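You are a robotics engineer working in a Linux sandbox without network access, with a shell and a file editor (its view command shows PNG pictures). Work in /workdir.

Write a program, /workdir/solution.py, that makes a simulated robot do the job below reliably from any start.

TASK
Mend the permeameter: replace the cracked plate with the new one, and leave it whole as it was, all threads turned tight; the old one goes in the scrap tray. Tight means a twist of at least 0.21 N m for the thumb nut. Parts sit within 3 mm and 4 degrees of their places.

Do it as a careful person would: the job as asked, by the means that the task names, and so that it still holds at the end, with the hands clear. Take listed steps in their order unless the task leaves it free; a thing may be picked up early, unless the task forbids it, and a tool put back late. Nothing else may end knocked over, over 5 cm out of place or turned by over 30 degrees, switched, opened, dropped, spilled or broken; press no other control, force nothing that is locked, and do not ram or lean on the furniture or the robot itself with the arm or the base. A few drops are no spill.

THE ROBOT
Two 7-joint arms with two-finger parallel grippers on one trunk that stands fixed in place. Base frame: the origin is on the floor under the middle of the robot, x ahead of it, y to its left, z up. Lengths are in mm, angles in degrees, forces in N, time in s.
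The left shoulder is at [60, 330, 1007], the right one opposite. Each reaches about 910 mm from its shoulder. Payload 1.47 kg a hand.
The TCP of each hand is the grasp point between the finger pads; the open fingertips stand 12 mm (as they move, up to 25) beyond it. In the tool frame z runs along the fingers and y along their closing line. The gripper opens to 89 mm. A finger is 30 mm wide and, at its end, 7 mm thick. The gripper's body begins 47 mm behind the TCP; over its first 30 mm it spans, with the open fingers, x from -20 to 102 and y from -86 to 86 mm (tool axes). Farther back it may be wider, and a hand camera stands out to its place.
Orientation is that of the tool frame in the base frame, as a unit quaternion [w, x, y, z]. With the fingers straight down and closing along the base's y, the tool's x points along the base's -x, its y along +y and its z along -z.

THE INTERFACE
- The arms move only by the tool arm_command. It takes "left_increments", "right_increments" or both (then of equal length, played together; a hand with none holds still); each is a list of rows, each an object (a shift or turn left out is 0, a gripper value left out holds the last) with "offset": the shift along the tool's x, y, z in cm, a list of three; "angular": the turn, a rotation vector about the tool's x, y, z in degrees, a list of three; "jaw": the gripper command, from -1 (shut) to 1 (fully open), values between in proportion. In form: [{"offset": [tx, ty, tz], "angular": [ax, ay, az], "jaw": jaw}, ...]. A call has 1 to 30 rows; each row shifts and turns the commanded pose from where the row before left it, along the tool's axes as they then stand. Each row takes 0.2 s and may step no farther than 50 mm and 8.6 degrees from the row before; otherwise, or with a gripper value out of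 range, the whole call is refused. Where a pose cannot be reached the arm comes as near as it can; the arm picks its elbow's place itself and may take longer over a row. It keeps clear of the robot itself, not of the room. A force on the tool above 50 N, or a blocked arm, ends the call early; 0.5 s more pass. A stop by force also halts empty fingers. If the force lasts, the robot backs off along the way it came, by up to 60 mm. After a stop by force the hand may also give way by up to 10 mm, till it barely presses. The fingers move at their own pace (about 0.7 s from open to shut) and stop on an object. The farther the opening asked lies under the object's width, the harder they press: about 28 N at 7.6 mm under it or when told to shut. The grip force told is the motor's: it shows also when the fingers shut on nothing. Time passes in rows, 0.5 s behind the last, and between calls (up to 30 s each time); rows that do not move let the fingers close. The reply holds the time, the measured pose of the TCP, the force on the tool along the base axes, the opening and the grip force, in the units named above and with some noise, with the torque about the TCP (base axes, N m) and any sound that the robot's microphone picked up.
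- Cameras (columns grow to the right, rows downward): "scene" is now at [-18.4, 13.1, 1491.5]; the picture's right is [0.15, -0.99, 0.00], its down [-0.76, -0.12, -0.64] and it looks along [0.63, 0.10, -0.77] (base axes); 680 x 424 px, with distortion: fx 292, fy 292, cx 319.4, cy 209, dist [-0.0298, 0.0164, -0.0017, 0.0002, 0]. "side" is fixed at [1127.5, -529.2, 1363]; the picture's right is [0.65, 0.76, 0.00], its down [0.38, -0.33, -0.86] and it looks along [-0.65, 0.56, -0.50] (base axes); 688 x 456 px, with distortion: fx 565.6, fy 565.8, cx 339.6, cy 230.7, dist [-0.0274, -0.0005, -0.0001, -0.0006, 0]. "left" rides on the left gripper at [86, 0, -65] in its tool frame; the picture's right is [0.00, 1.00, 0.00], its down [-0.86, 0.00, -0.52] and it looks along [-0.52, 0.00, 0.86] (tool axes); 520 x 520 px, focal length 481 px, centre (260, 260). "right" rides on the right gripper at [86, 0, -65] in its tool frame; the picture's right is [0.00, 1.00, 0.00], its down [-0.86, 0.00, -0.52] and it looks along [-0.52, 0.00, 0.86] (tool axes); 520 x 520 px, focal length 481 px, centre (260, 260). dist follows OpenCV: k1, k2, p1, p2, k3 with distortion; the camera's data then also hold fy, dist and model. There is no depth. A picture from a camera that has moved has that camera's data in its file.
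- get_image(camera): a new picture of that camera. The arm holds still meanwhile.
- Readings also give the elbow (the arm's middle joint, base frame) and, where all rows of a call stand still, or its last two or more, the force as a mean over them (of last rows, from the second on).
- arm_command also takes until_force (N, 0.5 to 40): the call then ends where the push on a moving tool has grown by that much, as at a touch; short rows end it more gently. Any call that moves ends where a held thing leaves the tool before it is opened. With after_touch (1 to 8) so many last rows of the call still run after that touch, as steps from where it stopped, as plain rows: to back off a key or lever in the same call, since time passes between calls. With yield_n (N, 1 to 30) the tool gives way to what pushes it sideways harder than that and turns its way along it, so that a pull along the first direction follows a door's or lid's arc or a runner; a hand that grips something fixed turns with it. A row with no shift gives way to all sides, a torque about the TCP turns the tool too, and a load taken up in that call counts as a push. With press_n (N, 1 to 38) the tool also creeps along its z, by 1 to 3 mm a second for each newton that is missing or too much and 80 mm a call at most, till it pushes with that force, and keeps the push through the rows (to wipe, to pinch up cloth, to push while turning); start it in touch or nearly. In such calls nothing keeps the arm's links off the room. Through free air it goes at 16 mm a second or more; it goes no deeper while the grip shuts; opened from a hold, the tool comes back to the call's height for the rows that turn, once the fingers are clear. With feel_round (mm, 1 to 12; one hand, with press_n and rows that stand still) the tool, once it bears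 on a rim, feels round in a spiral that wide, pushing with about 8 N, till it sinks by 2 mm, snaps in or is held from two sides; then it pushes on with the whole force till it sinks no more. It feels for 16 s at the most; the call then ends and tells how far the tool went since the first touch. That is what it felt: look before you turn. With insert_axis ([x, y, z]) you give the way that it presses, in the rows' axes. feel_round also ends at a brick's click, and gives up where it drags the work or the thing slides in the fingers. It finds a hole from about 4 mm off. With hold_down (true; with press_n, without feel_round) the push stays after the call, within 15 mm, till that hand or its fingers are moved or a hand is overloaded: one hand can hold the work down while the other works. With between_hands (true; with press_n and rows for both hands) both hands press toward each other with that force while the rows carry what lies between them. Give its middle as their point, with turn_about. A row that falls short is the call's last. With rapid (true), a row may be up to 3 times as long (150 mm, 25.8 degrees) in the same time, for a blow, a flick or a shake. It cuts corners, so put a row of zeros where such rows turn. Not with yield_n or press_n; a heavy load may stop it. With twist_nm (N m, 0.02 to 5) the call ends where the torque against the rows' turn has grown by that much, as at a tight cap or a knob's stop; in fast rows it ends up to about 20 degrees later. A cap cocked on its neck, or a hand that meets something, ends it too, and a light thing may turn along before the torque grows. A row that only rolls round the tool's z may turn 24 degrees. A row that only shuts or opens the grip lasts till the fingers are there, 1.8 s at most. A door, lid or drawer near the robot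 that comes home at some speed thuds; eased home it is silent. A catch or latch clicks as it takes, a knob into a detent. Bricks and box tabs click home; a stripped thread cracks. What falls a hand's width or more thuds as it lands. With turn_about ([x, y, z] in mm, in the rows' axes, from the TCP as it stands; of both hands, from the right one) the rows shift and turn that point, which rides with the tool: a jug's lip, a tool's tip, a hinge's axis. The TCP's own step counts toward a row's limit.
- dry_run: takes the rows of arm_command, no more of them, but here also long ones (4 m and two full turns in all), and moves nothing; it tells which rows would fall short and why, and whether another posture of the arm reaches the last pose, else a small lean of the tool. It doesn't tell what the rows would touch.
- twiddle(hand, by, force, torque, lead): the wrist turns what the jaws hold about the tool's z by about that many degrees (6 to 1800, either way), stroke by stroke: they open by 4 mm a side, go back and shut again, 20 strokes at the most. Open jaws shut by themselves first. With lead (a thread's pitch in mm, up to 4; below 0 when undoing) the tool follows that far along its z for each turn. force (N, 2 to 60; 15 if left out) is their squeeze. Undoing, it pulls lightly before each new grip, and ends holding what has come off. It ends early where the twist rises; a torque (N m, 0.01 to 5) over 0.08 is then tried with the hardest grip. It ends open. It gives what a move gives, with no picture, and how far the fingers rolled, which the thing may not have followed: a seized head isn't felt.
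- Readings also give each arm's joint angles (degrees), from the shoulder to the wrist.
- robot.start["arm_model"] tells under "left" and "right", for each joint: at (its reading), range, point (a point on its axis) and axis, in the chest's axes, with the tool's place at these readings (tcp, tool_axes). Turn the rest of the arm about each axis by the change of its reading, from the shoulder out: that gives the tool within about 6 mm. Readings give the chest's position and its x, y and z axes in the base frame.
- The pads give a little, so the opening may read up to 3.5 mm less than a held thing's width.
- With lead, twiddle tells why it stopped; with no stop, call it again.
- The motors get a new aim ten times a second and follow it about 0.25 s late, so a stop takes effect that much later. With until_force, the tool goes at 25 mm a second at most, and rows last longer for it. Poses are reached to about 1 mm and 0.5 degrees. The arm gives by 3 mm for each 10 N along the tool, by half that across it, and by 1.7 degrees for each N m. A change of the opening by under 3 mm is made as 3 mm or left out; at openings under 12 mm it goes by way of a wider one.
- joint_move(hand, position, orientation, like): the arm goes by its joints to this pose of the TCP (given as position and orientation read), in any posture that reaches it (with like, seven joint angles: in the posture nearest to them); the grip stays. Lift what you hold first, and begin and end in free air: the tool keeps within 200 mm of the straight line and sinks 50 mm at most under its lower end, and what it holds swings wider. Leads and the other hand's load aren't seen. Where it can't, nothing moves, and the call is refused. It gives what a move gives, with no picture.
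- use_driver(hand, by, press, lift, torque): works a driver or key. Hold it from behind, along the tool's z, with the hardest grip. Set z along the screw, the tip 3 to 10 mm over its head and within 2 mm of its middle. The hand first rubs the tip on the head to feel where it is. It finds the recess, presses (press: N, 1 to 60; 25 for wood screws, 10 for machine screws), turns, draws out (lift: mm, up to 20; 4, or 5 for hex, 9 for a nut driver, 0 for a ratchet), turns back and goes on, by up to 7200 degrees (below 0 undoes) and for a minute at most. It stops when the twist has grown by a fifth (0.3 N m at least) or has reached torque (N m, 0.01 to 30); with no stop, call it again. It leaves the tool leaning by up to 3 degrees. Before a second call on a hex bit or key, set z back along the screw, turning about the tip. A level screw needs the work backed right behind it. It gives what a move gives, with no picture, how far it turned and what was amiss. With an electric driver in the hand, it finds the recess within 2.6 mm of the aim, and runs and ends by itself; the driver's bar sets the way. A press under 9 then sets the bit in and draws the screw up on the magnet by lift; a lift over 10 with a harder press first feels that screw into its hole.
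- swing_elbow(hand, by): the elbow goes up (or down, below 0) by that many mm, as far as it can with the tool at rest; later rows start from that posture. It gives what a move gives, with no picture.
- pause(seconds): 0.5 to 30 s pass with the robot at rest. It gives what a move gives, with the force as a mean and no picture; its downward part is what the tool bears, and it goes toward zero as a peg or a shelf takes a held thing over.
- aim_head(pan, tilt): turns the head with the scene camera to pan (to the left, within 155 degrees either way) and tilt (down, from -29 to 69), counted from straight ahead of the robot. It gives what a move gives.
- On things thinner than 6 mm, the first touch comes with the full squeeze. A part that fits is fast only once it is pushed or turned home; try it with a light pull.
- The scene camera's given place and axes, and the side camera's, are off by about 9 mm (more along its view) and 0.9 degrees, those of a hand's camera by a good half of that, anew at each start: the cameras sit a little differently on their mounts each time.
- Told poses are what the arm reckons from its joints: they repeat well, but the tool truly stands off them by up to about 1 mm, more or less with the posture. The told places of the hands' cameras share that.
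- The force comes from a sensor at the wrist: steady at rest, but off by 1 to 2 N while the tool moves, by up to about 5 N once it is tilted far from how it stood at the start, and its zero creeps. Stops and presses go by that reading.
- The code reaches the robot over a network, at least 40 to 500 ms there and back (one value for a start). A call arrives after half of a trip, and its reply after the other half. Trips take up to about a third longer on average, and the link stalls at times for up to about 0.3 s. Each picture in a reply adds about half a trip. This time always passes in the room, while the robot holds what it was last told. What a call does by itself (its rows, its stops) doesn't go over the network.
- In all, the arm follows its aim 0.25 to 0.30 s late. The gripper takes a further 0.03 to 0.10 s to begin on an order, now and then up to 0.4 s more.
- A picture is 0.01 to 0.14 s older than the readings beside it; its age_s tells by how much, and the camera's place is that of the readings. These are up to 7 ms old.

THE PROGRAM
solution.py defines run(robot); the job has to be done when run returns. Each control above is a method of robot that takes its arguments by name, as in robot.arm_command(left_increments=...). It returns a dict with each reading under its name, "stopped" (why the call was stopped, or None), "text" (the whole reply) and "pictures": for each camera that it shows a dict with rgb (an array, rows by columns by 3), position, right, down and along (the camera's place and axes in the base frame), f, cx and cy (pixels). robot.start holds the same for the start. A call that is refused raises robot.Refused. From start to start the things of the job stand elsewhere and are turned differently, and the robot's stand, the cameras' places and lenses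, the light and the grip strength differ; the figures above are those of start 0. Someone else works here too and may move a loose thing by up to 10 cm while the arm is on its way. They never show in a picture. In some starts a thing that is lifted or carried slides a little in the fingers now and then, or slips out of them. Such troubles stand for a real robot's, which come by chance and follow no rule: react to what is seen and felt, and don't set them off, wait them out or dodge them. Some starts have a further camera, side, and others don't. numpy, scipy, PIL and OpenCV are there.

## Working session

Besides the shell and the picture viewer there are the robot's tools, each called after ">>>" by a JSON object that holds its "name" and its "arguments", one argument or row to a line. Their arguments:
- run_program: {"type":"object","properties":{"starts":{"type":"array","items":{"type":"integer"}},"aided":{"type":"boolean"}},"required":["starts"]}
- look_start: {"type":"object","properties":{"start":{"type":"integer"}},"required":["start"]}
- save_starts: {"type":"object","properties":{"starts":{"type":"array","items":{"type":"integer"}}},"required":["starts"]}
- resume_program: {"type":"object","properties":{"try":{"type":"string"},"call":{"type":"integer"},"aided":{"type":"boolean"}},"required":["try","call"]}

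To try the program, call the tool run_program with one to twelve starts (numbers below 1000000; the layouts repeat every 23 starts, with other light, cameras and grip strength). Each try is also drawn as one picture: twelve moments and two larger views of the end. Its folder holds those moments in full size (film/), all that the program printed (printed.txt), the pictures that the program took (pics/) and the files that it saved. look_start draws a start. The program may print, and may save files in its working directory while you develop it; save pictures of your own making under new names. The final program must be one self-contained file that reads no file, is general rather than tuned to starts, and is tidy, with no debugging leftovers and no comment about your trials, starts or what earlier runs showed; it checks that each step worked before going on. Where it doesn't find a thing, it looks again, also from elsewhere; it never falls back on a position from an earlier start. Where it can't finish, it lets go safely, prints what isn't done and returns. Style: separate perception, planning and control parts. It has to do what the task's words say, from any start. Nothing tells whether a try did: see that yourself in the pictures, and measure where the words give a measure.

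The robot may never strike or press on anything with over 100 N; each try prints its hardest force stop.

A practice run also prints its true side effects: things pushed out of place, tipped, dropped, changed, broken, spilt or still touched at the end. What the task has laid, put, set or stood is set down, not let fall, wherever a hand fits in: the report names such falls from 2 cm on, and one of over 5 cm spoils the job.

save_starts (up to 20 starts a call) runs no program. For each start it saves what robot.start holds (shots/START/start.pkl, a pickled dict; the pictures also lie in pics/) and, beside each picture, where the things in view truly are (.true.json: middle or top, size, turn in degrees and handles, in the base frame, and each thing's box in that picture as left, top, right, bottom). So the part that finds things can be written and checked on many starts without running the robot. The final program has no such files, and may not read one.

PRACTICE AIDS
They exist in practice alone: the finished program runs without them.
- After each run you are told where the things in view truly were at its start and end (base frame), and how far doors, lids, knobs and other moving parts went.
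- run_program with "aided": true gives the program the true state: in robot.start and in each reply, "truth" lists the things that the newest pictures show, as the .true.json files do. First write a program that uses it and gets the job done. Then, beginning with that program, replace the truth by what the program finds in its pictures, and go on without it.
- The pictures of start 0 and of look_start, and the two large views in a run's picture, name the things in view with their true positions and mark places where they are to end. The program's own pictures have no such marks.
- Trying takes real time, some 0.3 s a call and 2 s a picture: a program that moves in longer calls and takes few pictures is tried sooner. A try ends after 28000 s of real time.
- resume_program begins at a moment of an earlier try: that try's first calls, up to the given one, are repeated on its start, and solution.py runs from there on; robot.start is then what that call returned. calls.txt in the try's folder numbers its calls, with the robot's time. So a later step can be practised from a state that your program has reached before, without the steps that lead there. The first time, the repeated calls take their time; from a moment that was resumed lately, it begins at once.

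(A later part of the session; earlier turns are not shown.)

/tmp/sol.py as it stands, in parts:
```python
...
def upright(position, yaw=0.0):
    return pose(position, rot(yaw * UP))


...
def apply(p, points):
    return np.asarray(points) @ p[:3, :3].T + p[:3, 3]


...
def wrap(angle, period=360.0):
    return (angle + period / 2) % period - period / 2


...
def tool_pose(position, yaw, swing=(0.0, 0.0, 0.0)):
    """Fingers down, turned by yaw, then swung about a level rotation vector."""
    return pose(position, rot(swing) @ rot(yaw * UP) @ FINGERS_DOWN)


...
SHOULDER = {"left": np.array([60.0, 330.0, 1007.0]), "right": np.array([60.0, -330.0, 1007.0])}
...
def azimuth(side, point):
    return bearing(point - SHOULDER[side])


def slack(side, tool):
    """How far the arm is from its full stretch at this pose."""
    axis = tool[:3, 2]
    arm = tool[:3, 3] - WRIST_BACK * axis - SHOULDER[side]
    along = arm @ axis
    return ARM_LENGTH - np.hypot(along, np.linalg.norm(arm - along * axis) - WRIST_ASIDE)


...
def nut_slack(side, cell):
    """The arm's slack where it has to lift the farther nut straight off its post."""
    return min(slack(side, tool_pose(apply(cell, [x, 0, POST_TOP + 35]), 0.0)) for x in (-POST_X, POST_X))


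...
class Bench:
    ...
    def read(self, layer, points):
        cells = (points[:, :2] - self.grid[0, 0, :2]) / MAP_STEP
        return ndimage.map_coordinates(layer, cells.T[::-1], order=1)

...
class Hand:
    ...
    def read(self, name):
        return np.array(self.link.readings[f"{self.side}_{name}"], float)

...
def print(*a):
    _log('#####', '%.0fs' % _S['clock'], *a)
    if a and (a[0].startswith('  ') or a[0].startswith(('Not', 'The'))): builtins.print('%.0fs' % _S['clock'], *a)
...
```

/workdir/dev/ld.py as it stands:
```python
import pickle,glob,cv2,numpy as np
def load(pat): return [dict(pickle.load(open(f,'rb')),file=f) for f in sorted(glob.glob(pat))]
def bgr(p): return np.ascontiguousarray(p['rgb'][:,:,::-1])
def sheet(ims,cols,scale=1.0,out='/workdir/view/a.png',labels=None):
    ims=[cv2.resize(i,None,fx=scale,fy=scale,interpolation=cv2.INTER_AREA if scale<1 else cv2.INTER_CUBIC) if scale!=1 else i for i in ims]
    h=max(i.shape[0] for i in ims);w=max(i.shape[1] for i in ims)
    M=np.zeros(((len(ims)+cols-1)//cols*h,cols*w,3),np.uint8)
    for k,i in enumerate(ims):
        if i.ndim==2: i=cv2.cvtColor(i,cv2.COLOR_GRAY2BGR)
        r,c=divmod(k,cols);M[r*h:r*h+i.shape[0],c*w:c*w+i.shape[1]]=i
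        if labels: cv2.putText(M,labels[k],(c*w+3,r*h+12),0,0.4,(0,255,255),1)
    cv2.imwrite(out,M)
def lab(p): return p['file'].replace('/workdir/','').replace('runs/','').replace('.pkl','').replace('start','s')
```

>>> {"name": "run_program", "arguments": {
  "starts": [2,3,8,9,13,4,5,7],
  "aided": true
}}

```text
start 2: the program ran to its end; ended at 1662 s after 723 calls; force stops 0; side effects: none; picture: runs/024_start2/film.png
truly, at the start (base frame, mm): cell base middle [636.0, 80.0, 795.0], turned -91.0 degrees; new plate middle [547.0, -64.0, 744.0], turned -99.0 degrees; brass soil ring middle [636.0, 90.0, 791.0], turned -91.0 degrees; cell head middle [636.0, 90.0, 832.0], turned -91.0 degrees; thumb nut middle [637.0, 140.0, 841.0], turned -91.0 degrees; thumb nut middle [635.0, 40.0, 841.0], turned -91.0 degrees; cracked plate middle [636.0, 90.0, 766.0], turned -91.0 degrees; scrap top [760.0, -170.0, 744.0], turned -90.0 degrees
truly, at the end (base frame, mm): cell base middle [645.0, 82.0, 795.0], turned -116.0 degrees; new plate middle [650.0, 91.0, 766.0], turned -176.0 degrees; brass soil ring middle [650.0, 91.0, 791.0], turned -117.0 degrees; cell head middle [650.0, 90.0, 832.0], turned -116.0 degrees; thumb nut middle [672.0, 136.0, 841.0], turned 136.0 degrees; thumb nut middle [627.0, 46.0, 841.0], turned 50.0 degrees; cracked plate middle [762.0, -172.0, 748.0], turned -39.0 degrees; scrap top [760.0, -170.0, 744.0], turned -90.0 degrees
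V 1
A 42.0
B+ -24:2 -30:5 -36:6 -41:6 -43:-4 -43:-4 -48:0 -52:20 -57:26
A+ 41:5 35:9 29:8 23:13 17:13 11:17 5:4 0:22 -6:18 -12:28 -17:14 -23:30 -25:40
B+ -56:2 -56:22 -56:19 -56:10 -56:25 -57:28 -57:34 -57:28 -58:34 -57:36
A- -19:25 -13:25 -7:24 -2:16 4:21 10:20 17:17 23:9 29:10 35:7 41:7 48:4 54:8 60:7 66:5 72:5
B- -47:13 -41:14 -35:3 -29:1 -23:1 -17:4 -11:4 -5:-2 1:3 8:-2
calls 723 sim 1661.6 real 2202

start 3: the program ran to its end; ended at 1877 s after 770 calls; force stops 0; side effects: none; picture: runs/024_start3/film.png
truly, at the start (base frame, mm): cell base middle [618.0, 212.0, 795.0], turned -137.0 degrees; new plate middle [754.0, -89.0, 744.0], turned 98.0 degrees; brass soil ring middle [625.0, 219.0, 791.0], turned -137.0 degrees; cell head middle [625.0, 219.0, 832.0], turned -137.0 degrees; thumb nut middle [661.0, 253.0, 841.0], turned -137.0 degrees; thumb nut middle [589.0, 185.0, 841.0], turned -137.0 degrees; cracked plate middle [625.0, 219.0, 766.0], turned -137.0 degrees; scrap top [582.0, -129.0, 744.0], turned 98.0 degrees; scrap tray middle [582.0, -129.0, 754.0], turned 98.0 degrees
truly, at the end (base frame, mm): cell base middle [617.0, 217.0, 795.0], turned -142.0 degrees; new plate middle [625.0, 223.0, 766.0], turned 179.0 degrees; brass soil ring middle [625.0, 223.0, 791.0], turned -141.0 degrees; cell head middle [625.0, 224.0, 832.0], turned -142.0 degrees; thumb nut middle [664.0, 254.0, 841.0], turned -28.0 degrees; thumb nut middle [585.0, 193.0, 841.0], turned -157.0 degrees; cracked plate middle [581.0, -130.0, 748.0], turned 139.0 degrees; scrap top [582.0, -129.0, 744.0], turned 98.0 degrees
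V 1
719s   the views of the new plate did not agree
797s   the new plate was not held well
A 43.0
B+ -14:2 -20:4 -26:5 -32:4 -38:11 -43:12 -48:4 -48:-6 -48:-13 -49:-13 -49:10 -51:25
A+ 40:6 34:1 28:5 22:6 16:17 9:21 3:13 -3:24 -7:24 -13:34 -17:34 -19:32 -19:41
B+ -51:18 -51:14 -52:-3 -52:0 -51:-27 -51:34 -52:43
A- -19:17 -18:6 -19:11 -19:-11 -18:17 -12:8 -7:27 -2:21 4:16 10:15 16:19 23:17 28:8 34:7 40:6 407:5
B- -52:11 -47:13 -42:16 -36:15 -30:12 -24:9 -18:7 -12:5 -6:1 0:1 6:1
calls 770 sim 1876.5 real 2454

start 8: the program ran to its end; ended at 899 s after 343 calls; force stops 0; side effects: wj cell head is still touched; picture: runs/024_start8/film.png
truly, at the start (base frame, mm): cell base middle [632.0, 91.0, 795.0], turned -80.0 degrees; new plate middle [764.0, 86.0, 744.0], turned 149.0 degrees; brass soil ring middle [630.0, 101.0, 791.0], turned -80.0 degrees; cell head middle [630.0, 101.0, 832.0], turned -80.0 degrees; thumb nut middle [621.0, 150.0, 841.0], turned -80.0 degrees; thumb nut middle [639.0, 52.0, 841.0], turned -80.0 degrees; cracked plate middle [630.0, 101.0, 766.0], turned -80.0 degrees; scrap top [760.0, -170.0, 744.0], turned -90.0 degrees; scrap tray middle [760.0, -170.0, 754.0], turned -90.0 degrees
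truly, at the end (base frame, mm): cell base middle [632.0, 91.0, 795.0], turned -80.0 degrees; new plate middle [631.0, 101.0, 766.0], turned 89.0 degrees; brass soil ring middle [631.0, 102.0, 791.0], turned -80.0 degrees; cell head middle [631.0, 102.0, 832.0], turned -80.0 degrees; thumb nut middle [735.0, 166.0, 748.0], turned -174.0 degrees; thumb nut middle [599.0, 245.0, 748.0], turned 150.0 degrees; cracked plate middle [762.0, -169.0, 748.0], turned -49.0 degrees; scrap top [760.0, -170.0, 744.0], turned -90.0 degrees; scrap tray middle [760.0, -170.0, 754.0], turned -90.0 degrees; cell leaflet middle [1044.0, 23.0, 873.0], turned -71.0 degrees
V 2
Traceback (most recent call last):
  File "solution.py", line 1639, in run
    try: _run(_Robot(robot))
         ~~~~^^^^^^^^^^^^^^^
  File "solution.py", line 1684, in _exp
    hand.jaws(bench.head.opening); hand.touch_down(shifted(hand.aim, -1.5 * UP), 3.0); z = hand.pose[2, 3]
                                   ~~~~~~~~~~~~~~~^^^^^^^^^^^^^^^^^^^^^^^^^^^^^^^^^^^
  File "solution.py", line 1058, in touch_down
    raise Mishap("there was nothing to be felt below")
<run_path>.Mishap: there was nothing to be felt below

calls 343 sim 898.5 real 895

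start 9: the program ran to its end; ended at 789 s after 291 calls; force stops 0; side effects: none; picture: runs/024_start9/film.png
truly, at the start (base frame, mm): cell base middle [601.0, 147.0, 795.0], turned -124.0 degrees; new plate middle [763.0, 97.0, 744.0], turned -19.0 degrees; brass soil ring middle [606.0, 156.0, 791.0], turned -124.0 degrees; cell head middle [606.0, 156.0, 832.0], turned -124.0 degrees; thumb nut middle [634.0, 197.0, 841.0], turned -124.0 degrees; thumb nut middle [579.0, 114.0, 841.0], turned -124.0 degrees; cracked plate middle [606.0, 156.0, 766.0], turned -124.0 degrees; scrap top [670.0, -63.0, 744.0], turned 93.0 degrees; scrap tray middle [670.0, -63.0, 754.0], turned 93.0 degrees
truly, at the end (base frame, mm): cell base middle [601.0, 148.0, 795.0], turned -123.0 degrees; new plate middle [607.0, 155.0, 766.0], turned 55.0 degrees; brass soil ring middle [606.0, 156.0, 791.0], turned -124.0 degrees; cell head middle [607.0, 157.0, 832.0], turned -123.0 degrees; thumb nut middle [543.0, 260.0, 748.0], turned -169.0 degrees; thumb nut middle [744.0, 180.0, 748.0], turned -133.0 degrees; cracked plate middle [682.0, -62.0, 748.0], turned 148.0 degrees; scrap top [670.0, -63.0, 744.0], turned 93.0 degrees; scrap tray middle [670.0, -63.0, 754.0], turned 93.0 degrees; cell leaflet middle [984.0, 137.0, 873.0], turned -104.0 degrees
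V 2
pressed -0.2999999999999545 [-7.2  1.  31. ]
"solution.py", line 1685, in _exp
    hand.play([{}] * 10, press_n=30); builtins.print('pressed', hand.pose[2, 3] - z, hand.read('wrist_force')); hand.rise()
                                                                                                                ~~~~~~~~~^^
  File "solution.py", line 1012, in rise
    self.move(aloft(self.side, self.aim, self.bench.level), 20.0)
    ~~~~~~~~~^^^^^^^^^^^^^^^^^^^^^^^^^^^^^^^^^^^^^^^^^^^^^^^^^^^^
  File "solution.py", line 986, in move
    self.follow(way(self.side, self.roll, [self.aim, target], step, 8.0)[1:], step)
    ~~~~~~~~~~~^^^^^^^^^^^^^^^^^^^^^^^^^^^^^^^^^^^^^^^^^^^^^^^^^^^^^^^^^^^^^^^^^^^^
  File "solution.py", line 983, in follow
    raise Mishap(f"the arm was stopped: {stopped}")
<run_path>.Mishap: the arm was stopped: stopped in row 3 (left hand): the held thing left the tool; the commanded pose is now the measured one

calls 291 sim 789.3 real 828

start 13: the program ran to its end; ended at 1039 s after 389 calls; force stops 0; side effects: none; picture: runs/024_start13/film.png
truly, at the start (base frame, mm): cell base middle [662.0, 151.0, 795.0], turned -101.0 degrees; new plate middle [605.0, -35.0, 744.0], turned -70.0 degrees; brass soil ring middle [664.0, 161.0, 791.0], turned -101.0 degrees; cell head middle [664.0, 161.0, 832.0], turned -101.0 degrees; thumb nut middle [674.0, 210.0, 841.0], turned -101.0 degrees; thumb nut middle [654.0, 112.0, 841.0], turned -101.0 degrees; cracked plate middle [664.0, 161.0, 766.0], turned -101.0 degrees; scrap top [760.0, -170.0, 744.0], turned -90.0 degrees
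truly, at the end (base frame, mm): cell base middle [661.0, 151.0, 795.0], turned -102.0 degrees; new plate middle [663.0, 161.0, 766.0], turned -138.0 degrees; brass soil ring middle [680.0, 456.0, 760.0], turned 12.0 degrees; cell head middle [592.0, 362.0, 761.0], turned 63.0 degrees; thumb nut middle [569.0, 241.0, 748.0], turned -149.0 degrees; thumb nut middle [653.0, 111.0, 841.0], turned 59.0 degrees; cracked plate middle [761.0, -169.0, 748.0], turned 7.0 degrees; scrap top [760.0, -170.0, 744.0], turned -90.0 degrees
V 3
B+ 30:0 24:7 18:14 12:19 6:28 1:45
B- 6:25 11:20 17:17 23:10 29:3 35:2 42:2
calls 389 sim 1039.2 real 1097

start 4: the program ran to its end; ended at 1114 s after 418 calls; force stops 0; side effects: none; picture: runs/024_start4/film.png
truly, at the start (base frame, mm): cell base middle [670.0, 10.0, 795.0], turned -129.0 degrees; new plate middle [818.0, 59.0, 744.0], turned -9.0 degrees; brass soil ring middle [676.0, 17.0, 791.0], turned -129.0 degrees; cell head middle [676.0, 17.0, 832.0], turned -129.0 degrees; thumb nut middle [707.0, 56.0, 841.0], turned -129.0 degrees; thumb nut middle [645.0, -22.0, 841.0], turned -129.0 degrees; cracked plate middle [676.0, 17.0, 766.0], turned -129.0 degrees; scrap top [656.0, -240.0, 744.0], turned 10.0 degrees; scrap tray middle [656.0, -240.0, 754.0], turned 10.0 degrees
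truly, at the end (base frame, mm): cell base middle [672.0, 10.0, 795.0], turned -133.0 degrees; new plate middle [680.0, 17.0, 766.0], turned 58.0 degrees; brass soil ring middle [611.0, 329.0, 760.0], turned -180.0 degrees; cell head middle [652.0, 241.0, 761.0], turned -169.0 degrees; thumb nut middle [652.0, 152.0, 748.0], turned 164.0 degrees; thumb nut middle [645.0, -19.0, 841.0], turned -72.0 degrees; cracked plate middle [653.0, -249.0, 748.0], turned 126.0 degrees; scrap top [656.0, -240.0, 744.0], turned 10.0 degrees
V 3
B+ 26:3 21:5 15:10 9:21 4:20 -2:34 -2:55
B- 3:28 10:19 16:12 22:6 28:3 34:0 40:2
calls 418 sim 1114.2 real 1222

start 5: the program ran to its end; ended at 1162 s after 379 calls; force stops 0; side effects: none; picture: runs/024_start5/film.png
truly, at the start (base frame, mm): cell base middle [713.0, 177.0, 795.0], turned -132.0 degrees; new plate middle [663.0, -119.0, 744.0], turned 47.0 degrees; brass soil ring middle [720.0, 185.0, 791.0], turned -132.0 degrees; cell head middle [720.0, 185.0, 832.0], turned -132.0 degrees; thumb nut middle [754.0, 221.0, 841.0], turned -132.0 degrees; thumb nut middle [686.0, 148.0, 841.0], turned -132.0 degrees; cracked plate middle [720.0, 185.0, 766.0], turned -132.0 degrees; scrap top [810.0, -170.0, 744.0], turned -90.0 degrees
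truly, at the end (base frame, mm): cell base middle [713.0, 177.0, 795.0], turned -135.0 degrees; new plate middle [663.0, -119.0, 744.0], turned 47.0 degrees; brass soil ring middle [735.0, 462.0, 760.0], turned -168.0 degrees; cell head middle [640.0, 376.0, 761.0], turned -155.0 degrees; thumb nut middle [632.0, 256.0, 748.0], turned -107.0 degrees; thumb nut middle [685.0, 149.0, 841.0], turned -94.0 degrees; cracked plate middle [814.0, -171.0, 748.0], turned -169.0 degrees; scrap top [810.0, -170.0, 744.0], turned -90.0 degrees
V 4
802s   the thumb nut was not held well
B+ 30:-2 23:5 18:12 12:20 6:22 0:24 0:52
B- 6:21 12:22 18:13 24:8 30:1 36:1 42:3
calls 379 sim 1161.5 real 1202

start 7: the program ran to its end; ended at 2363 s after 1086 calls; force stops 0; side effects: none; picture: runs/024_start7/film.png
truly, at the start (base frame, mm): cell base middle [682.0, 142.0, 795.0], turned -133.0 degrees; new plate middle [794.0, -112.0, 744.0], turned -57.0 degrees; brass soil ring middle [688.0, 149.0, 791.0], turned -133.0 degrees; cell head middle [688.0, 149.0, 832.0], turned -133.0 degrees; thumb nut middle [723.0, 185.0, 841.0], turned -133.0 degrees; thumb nut middle [654.0, 113.0, 841.0], turned -133.0 degrees; cracked plate middle [689.0, 149.0, 766.0], turned -133.0 degrees; scrap top [585.0, -223.0, 744.0], turned 60.0 degrees; scrap tray middle [585.0, -223.0, 754.0], turned 60.0 degrees
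truly, at the end (base frame, mm): cell base middle [682.0, 142.0, 795.0], turned -133.0 degrees; new plate middle [794.0, -112.0, 744.0], turned -57.0 degrees; brass soil ring middle [753.0, 308.0, 760.0], turned 173.0 degrees; cell head middle [722.0, 185.0, 870.0], turned -133.0 degrees; thumb nut middle [625.0, 244.0, 748.0], turned -169.0 degrees; thumb nut middle [681.0, 292.0, 748.0], turned 176.0 degrees; cracked plate middle [664.0, 366.0, 744.0], turned 144.0 degrees; scrap top [585.0, -223.0, 744.0], turned 60.0 degrees; cell leaflet middle [983.0, 124.0, 873.0], turned -94.0 degrees
V 5
692s   the views of the new plate did not agree
746s   the views of the new plate did not agree
798s   the views of the new plate did not agree
850s   the views of the new plate did not agree
902s   the views of the new plate did not agree
956s   the views of the new plate did not agree
1004s   the soil ring does not go down into its seat
1077s   the soil ring does not go down into its seat
1148s   the soil ring does not go down into its seat
1213s   the soil ring does not go down into its seat
1254s   the soil ring lies where this hand can't grip it
1340s   the soil ring does not go down into its seat
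1534s   the cell is nowhere to be seen
1613s   the head does not go down into its seat
1686s   the head does not go down into its seat
1757s   the head does not go down into its seat
1833s   the head does not go down into its seat
1911s   the head does not go down into its seat
1916s   the head slipped out of the fingers
1951s   the cell could not be made out
1989s   the cell could not be made out
2026s   the cell could not be made out
2063s   the cell could not be made out
2101s   the cell could not be made out
2134s   the cell could not be made out
2172s   the cell could not be made out
2209s   the cell could not be made out
2247s   the cell could not be made out
2286s   the cell could not be made out
2324s   the cell could not be made out
Traceback (most recent call last):
  File "solution.py", line 1639, in run
    try: _run(_Robot(robot))
         ~~~~^^^^^^^^^^^^^^^
  File "solution.py", line 1695, in _exp
    job.height_of(A); builtins.print('A', _ang(A))
    ~~~~~~~~~~~~~^^^
  File "solution.py", line 1293, in height_of
    self.inspect(nut)
    ~~~~~~~~~~~~^^^^^
  File "solution.py", line 1279, in inspect
    bench, picture = self.bench, self.over_seat(part)
                                 ~~~~~~~~~~~~~~^^^^^^
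  File "solution.py", line 1275, in over_seat
    raise Mishap("the cell could not be made out")
<run_path>.Mishap: the cell could not be made out

calls 1086 sim 2361.9 real 2423
```

View /workdir/runs/023_start2/film.png

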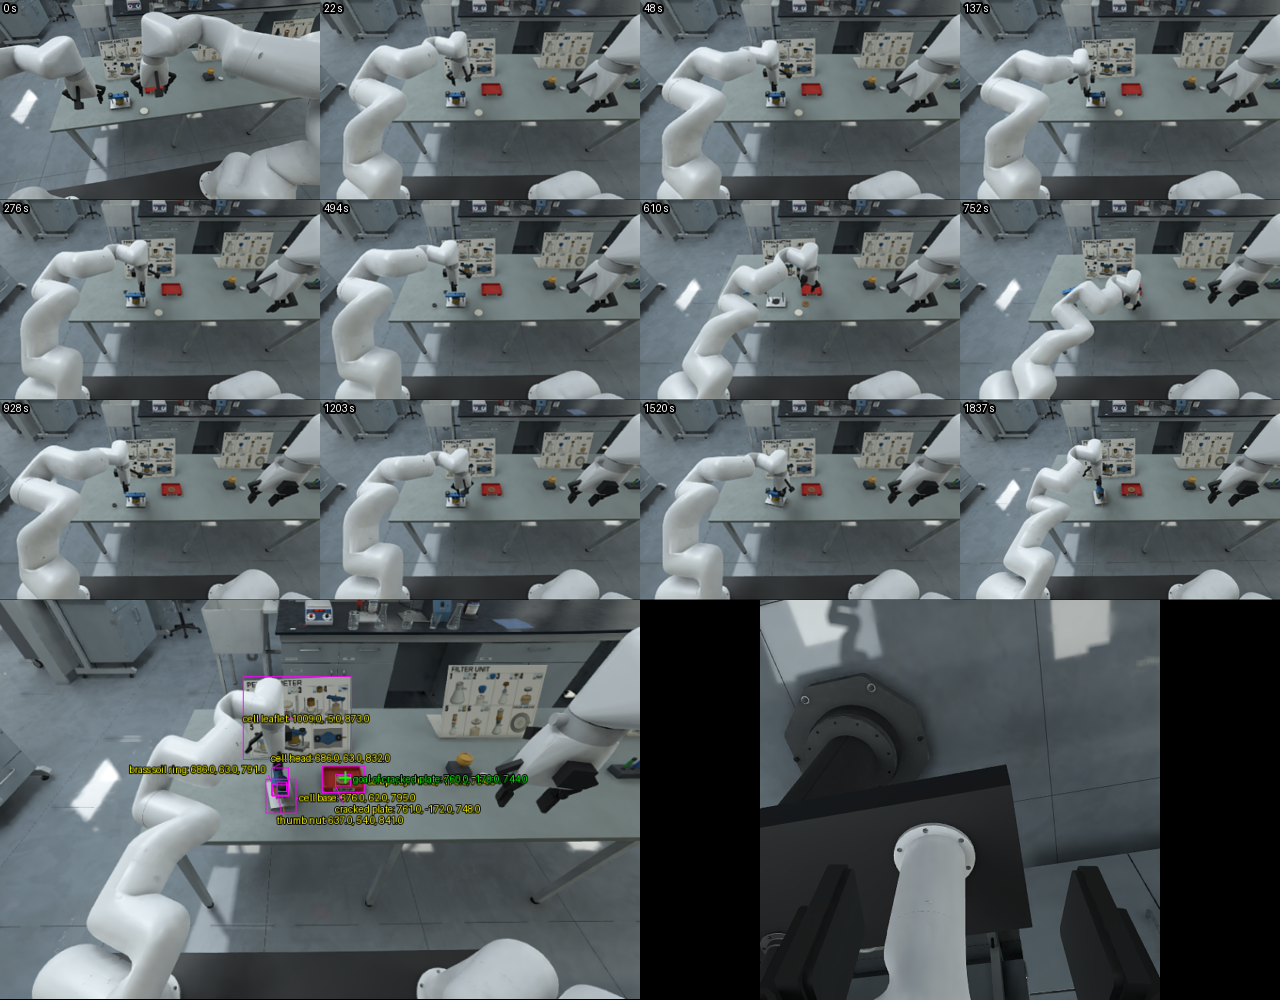

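```bash
cd /workdir && cat > /tmp/lay.py <<'E'
exec(open('/workdir/dev/lib.py').read())
import json
for s in range(23):
    f=f'/workdir/shots/{s}/pics/000_scene.true.json'
    if not os.path.exists(f): print(s,'none');continue
    j=json.load(open(f)); tr=j if isinstance(j,list) else [v for v in j.values() if isinstance(v,list)][0]
    if s==2: print([ (t['name'],t.get('size')) for t in tr])
    h=[t for t in tr if t['name']=='cell head']
    if not h: print(s,'no head');continue
    h=h[0];cell=upright([*h['centre'][:2],740],h['yaw'])
    side=max(SHOULDER,key=lambda k:nut_slack(k,cell))
    sl=lambda x,z:slack(side,tool_pose(apply(cell,[x,0,z]),0.0))
    print(s,side,'rel yaw %4d'%wrap(h['yaw']-azimuth(side,cell[:3,3]),180),'nut top %5.1f seated %5.1f'%(min(sl(x,145) for x in(-50,50)),min(sl(x,122) for x in (-50,50))),'centre head-high %5.1f'%sl(0,150),'plate %5.1f'%sl(0,45))
E
python /tmp/lay.py
```

```text
0 right rel yaw   15 nut top  62.3 seated  66.7 centre head-high 108.3 plate 123.5
1 right rel yaw  -75 nut top  -1.9 seated   2.1 centre head-high  11.4 plate  24.3
[('cell base', [155.0, 90.0, 109.0]), ('new plate', [54.0, 54.0, 9.0]), ('brass soil ring', [54.0, 54.0, 40.0]), ('cell head', [132.0, 58.0, 42.0]), ('thumb nut', [32.0, 32.0, 16.0]), ('thumb nut', [32.0, 32.0, 16.0]), ('cracked plate', [54.0, 54.0, 9.0]), ('scrap', [144.0, 109.0])]
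2 left rel yaw  -68 nut top  67.2 seated  71.7 centre head-high  85.7 plate 100.3
3 left rel yaw   54 nut top 103.9 seated 108.7 centre head-high 132.5 plate 148.5
4 left rel yaw   77 nut top   9.5 seated  13.5 centre head-high  20.3 plate  33.4
5 left rel yaw   60 nut top  10.7 seated  14.8 centre head-high  35.2 plate  48.6
6 left rel yaw   26 nut top -11.2 seated  -7.2 centre head-high  32.1 plate  45.4
7 left rel yaw   63 nut top  34.4 seated  38.6 centre head-high  56.9 plate  70.8
8 left rel yaw  -58 nut top  69.2 seated  73.7 centre head-high  95.1 plate 110.0
9 left rel yaw   73 nut top 120.8 seated 125.8 centre head-high 135.1 plate 151.2
10 right rel yaw   74 nut top  14.6 seated  18.7 centre head-high  28.6 plate  41.8
11 left rel yaw   -3 nut top   3.1 seated   7.1 centre head-high  50.9 plate  64.7
12 left rel yaw   66 nut top  87.4 seated  92.0 centre head-high 107.4 plate 122.6
13 left rel yaw  -85 nut top  77.9 seated  82.4 centre head-high  82.6 plate  97.1
14 left rel yaw   67 nut top 108.8 seated 113.7 centre head-high 128.0 plate 143.9
15 left rel yaw   80 nut top  77.8 seated  82.3 centre head-high  86.8 plate 101.5
16 left rel yaw  -51 nut top  49.1 seated  53.4 centre head-high  79.6 plate  94.1
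17 left rel yaw  -85 nut top  81.6 seated  86.2 centre head-high  85.9 plate 100.5
18 left rel yaw  -87 nut top   4.5 seated   8.5 centre head-high   7.5 plate  20.3
19 left rel yaw  -59 nut top  19.1 seated  23.3 centre head-high  44.1 plate  57.7
20 left rel yaw   67 nut top  18.6 seated  22.8 centre head-high  38.1 plate  51.6
21 left rel yaw  -28 nut top  28.9 seated  33.1 centre head-high  71.2 plate  85.5
22 left rel yaw  -53 nut top  12.8 seated  16.9 centre head-high  41.9 plate  55.4
```

```bash
cd /workdir && ls && wc -l src/* && cat src/p1* src/p2*
```

```text
build.sh
dev
pics
runs
shots
solution.py
src
src_v0
src_v1
src_v2
src_v3
start0
view
   95 src/p1_geom.py
  142 src/p2_model.py
  368 src/p3_see.py
  268 src/p4_plan.py
  228 src/p5_control.py
  439 src/p6_job.py
   88 src/x_arm.py
 1628 total
import itertools
from dataclasses import dataclass
from functools import cached_property

import cv2
import numpy as np
from scipy import ndimage
from scipy.spatial.transform import Rotation

# ======================================================================
# GEOMETRY (mm, degrees; a pose is a 4 x 4 matrix in the base frame)
# ======================================================================

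UP = np.array([0.0, 0.0, 1.0])
FINGERS_DOWN = np.diag([-1.0, 1.0, -1.0])


def rot(vector):
    return Rotation.from_rotvec(vector, degrees=True).as_matrix()


def rotvec(matrix):
    return Rotation.from_matrix(matrix).as_rotvec(degrees=True)


def pose(position=(0.0, 0.0, 0.0), matrix=np.eye(3)):
    out = np.eye(4)
    out[:3, :3], out[:3, 3] = matrix, position
    return out


def upright(position, yaw=0.0):
    return pose(position, rot(yaw * UP))


def inverse(p):
    return pose(-p[:3, :3].T @ p[:3, 3], p[:3, :3].T)


def apply(p, points):
    return np.asarray(points) @ p[:3, :3].T + p[:3, 3]


def shifted(p, shift):
    return pose(p[:3, 3] + shift, p[:3, :3])


def at_height(p, z):
    return shifted(p, (z - p[2, 3]) * UP)


def turned_about(p, point, vector):
    return pose(point, rot(vector)) @ pose(-np.asarray(point)) @ p


def direction(angle):
    return np.array([np.cos(np.radians(angle)), np.sin(np.radians(angle)), 0.0])


def bearing(vector):
    return float(np.degrees(np.arctan2(vector[1], vector[0])))


def wrap(angle, period=360.0):
    return (angle + period / 2) % period - period / 2


def span(a, b):
    """Level distance between two points."""
    return float(np.hypot(a[0] - b[0], a[1] - b[1]))


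def yaw_of(p):
    return bearing(p[:3, 0])


def tilt_of(p):
    return float(np.degrees(np.arccos(np.clip(abs(p[2, 2]), 0.0, 1.0))))


def tool_pose(position, yaw, swing=(0.0, 0.0, 0.0)):
    """Fingers down, turned by yaw, then swung about a level rotation vector."""
    return pose(position, rot(swing) @ rot(yaw * UP) @ FINGERS_DOWN)


def yaw_and_swing(tool):
    axis = np.cross(-UP, tool[:3, 2])
    swing = axis / max(np.linalg.norm(axis), 1e-9) * tilt_of(tool)
    return bearing(-(rot(-swing) @ tool[:3, 0])), swing


def lean_toward(heading, angle):
    """The swing that points the fingers toward a compass heading."""
    return np.cross(-UP, direction(heading)) * angle

# ======================================================================
# MODELS of the robot and of the parts (a part's origin is the middle of its underside)
# ======================================================================

SHOULDER = {"left": np.array([60.0, 330.0, 1007.0]), "right": np.array([60.0, -330.0, 1007.0])}
ARM_LENGTH, WRIST_BACK, WRIST_ASIDE = 648.9, 247.0, 76.0
CAMERA = pose([86.0, 0.0, -65.0], np.array([[0.0, -0.8554, -0.518], [1.0, 0.0, 0.0], [0.0, -0.518, 0.8554]]))
WIDE_OPEN = 89.0


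def fingertip(opening):
    """How far the fingertips stand beyond the TCP; the fingers swing on links."""
    return np.sqrt(55.0 ** 2 - (35.465 - (WIDE_OPEN - opening) / 2) ** 2) - 29.34


def hand_points(opening):
    """Points on the outside of the fingers, the body and the camera, in the tool's axes."""
    fingers = [(x, sign * (opening / 2 + y), fingertip(opening) - z) for x in (-15, 0, 15) for sign in (1, -1)
               for y, z in ((0, 0), (7, 0), (12, 25), (25, 40), (42, 55))]
    across = (-36, -12, 12, 36)
    return np.array([*fingers, *itertools.product((-20, 0, 20), across, [-47]), *itertools.product(range(-60, 41, 25), across, [-90]),
                     *itertools.product((70, 92, 115), (-16, 0, 16), [-60])])


def circle(radius, x=0.0, y=0.0, count=32):
    angle = np.arange(count) * 2 * np.pi / count
    return np.column_stack([x + radius * np.cos(angle), y + radius * np.sin(angle)])


def rectangle(length, width, x=0.0, y=0.0):
    return np.array([[1, 1], [-1, 1], [-1, -1], [1, -1]]) * [length / 2, width / 2] + [x, y]


def along_outline(outline, spacing):
    """Points along a closed outline with their unit tangents."""
    sides = np.roll(outline, -1, 0) - outline
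    lengths = np.linalg.norm(sides, axis=1)
    counts = np.maximum(1, np.round(lengths / spacing)).astype(int)
    index = np.repeat(np.arange(len(outline)), counts)
    share = np.concatenate([(np.arange(n) + 0.5) / n for n in counts])
    return outline[index] + share[:, None] * sides[index], (sides / lengths[:, None])[index]


def face_points(outline, level, scales):
    """Points spread over a level face, on shrunk copies of its outline."""
    flat = np.vstack([along_outline(outline, 6.0)[0] * scale for scale in scales])
    return np.column_stack([flat, np.full(len(flat), level)])


@dataclass
class Prism:
    """An upright solid.

    `edges` names those that show well: t(op) or only its f(ar) side, s(ides), b(ottom); c if it has the part's colour.
    """
    outline: np.ndarray
    low: float
    high: float
    edges: str = "ts"

    def moved(self, shift, edges):
        return Prism(self.outline + shift[:2], self.low + shift[2], self.high + shift[2], edges)

    @cached_property
    def faces(self):
        """Outward normals and offsets of the planes that bound it; the underside comes last."""
        hull = self.outline[cv2.convexHull(np.float32(self.outline), returnPoints=False)[:, 0]]
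        sides = np.roll(hull, -1, 0) - hull
        normals = np.column_stack([sides[:, 1], -sides[:, 0], np.zeros(len(hull))]) / np.linalg.norm(sides, axis=1)[:, None]
        return np.vstack([normals, UP, -UP]), np.r_[np.sum(normals[:, :2] * hull, 1), self.high, -self.low]


@dataclass
class Shape:
    """`face` is the flat outline of one colour, at `level`, by which the part is first picked out."""
    prisms: list
    colour: str
    face: np.ndarray
    level: float
    period: float = 0.0         # its look repeats after this turn; 0 if it is round


def mark(outline, level):
    """A line on a face, such as the rim of a hole."""
    return Prism(outline, level, level, "t")


USUAL_BENCH_HEIGHT = 740.0      # only to begin the search; the true height is then seen and felt
BASE_TOP, GASKET_TOP, PIN_TOP, POST_X, POST_TOP = 17.5, 22.0, 45.0, 50.0, 110.0
HEAD_DISC_TOP, TRAY_FLOOR = 10.3, 4.0
PITCH, THREAD_TRAVEL = 1.25, 7.3
NUT_OUTLINE = circle(15.45 + 0.65 * np.cos(np.arange(56) * np.pi / 4), count=56)
HEAD_OUTLINE = np.vstack([[[66, -16], [66, 16]], circle(29)[3:14], [[-66, 16], [-66, -16]], circle(29)[19:30]])

BASE = Shape([Prism(rectangle(132.3, 88), 0, BASE_TOP, "t"), Prism(circle(27), BASE_TOP, GASKET_TOP, "tc")]
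             + [Prism(circle(4, x, count=16), BASE_TOP, POST_TOP - 1, "s") for x in (-POST_X, POST_X)]
             + [mark(circle(3.1, x, count=16), POST_TOP) for x in (-POST_X, POST_X)]
             + [Prism(circle(3, x, y, 8), BASE_TOP, PIN_TOP, "") for x in (-22, 22) for y in (-22, 22)]
             + [Prism(rectangle(176, 8), 4, 13, "")],
             "black", circle(27), GASKET_TOP, 180)
NEW_PLATE = Shape([Prism(circle(27.1), 1, 8.1, "fsbc")], "white", circle(27), 9)
OLD_PLATE = Shape([Prism(circle(27.1), 1, 8.1, "fsbc")], "brown", circle(27), 9)
RING = Shape([Prism(circle(27), 0, 40.3, "tsbc"), mark(circle(25.4), 40.3)], "brown", circle(27), 40)
HEAD = Shape([Prism(circle(29), 0, HEAD_DISC_TOP, "tsc"), Prism(rectangle(132.2, 32), 10.4, 22, "tsbc"), Prism(circle(2.55, count=12), 22, 42, "t")]
             + [mark(circle(4.9, x, count=16), 22) for x in (-POST_X, POST_X)], "blue", HEAD_OUTLINE, 22, 180)
NUT = Shape([Prism(NUT_OUTLINE, 0, 16.2, "tsc"), mark(circle(4.3, count=14), 16.2)], "black", circle(15.5), 16.2, 360 / 7)
TRAY_OUTLINE = np.vstack([circle(7, x, y, 12)[[3 * k, 3 * k + 1, 3 * k + 2, (3 * k + 3) % 12]] for k, (x, y) in enumerate(rectangle(135.7, 100.3))])
TRAY = Shape([Prism(TRAY_OUTLINE, 0, 27.3, "tc")], "red", rectangle(150, 115), 28, 180)

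TRAY_WALLS = ([Prism(rectangle(150, 4, 0, y), 0, 28) for y in (-55.5, 55.5)]
              + [Prism(rectangle(4, 115, x, 0), 0, 28) for x in (-73, 73)])
CELL_BULK = [Prism(rectangle(176, 88), 0, BASE_TOP), Prism(rectangle(134, 58), 0, POST_TOP + 3)]


@dataclass(eq=False)
class Part:
    name: str
    shape: Shape
    width: float = 0.0          # between the pads
    tips: float = 0.0           # how far over its underside the fingertips grip
    seat: tuple = (0, 0, 0)     # its place in the cell
    entry: float = 0.0          # its height in the cell when it meets the pins or posts that guide it
    place: np.ndarray = None    # where it was last seen

    @property
    def opening(self):
        return self.width + 13

    @property
    def thin(self):
        return self.shape.level < 10


def cell_shape(stack, untouched=False):
    """The base with these parts on it. Once a part has been moved, its edges no longer tell where the base is."""
    top = next((part for part in reversed(stack) if part.shape is not NUT), Part("base", BASE))
    prisms = [prism.moved(np.zeros(3), prism.edges.replace("c", "") if stack else prism.edges) for prism in BASE.prisms]
    for part in stack:
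        for prism in part.shape.prisms:
            edges = "" if part is not top else prism.edges if untouched else "c" * ("c" in prism.edges)
            prisms.append(prism.moved(part.seat, edges))
    return Shape(prisms, top.shape.colour, top.shape.face, top.seat[2] + top.shape.level, 180)
```

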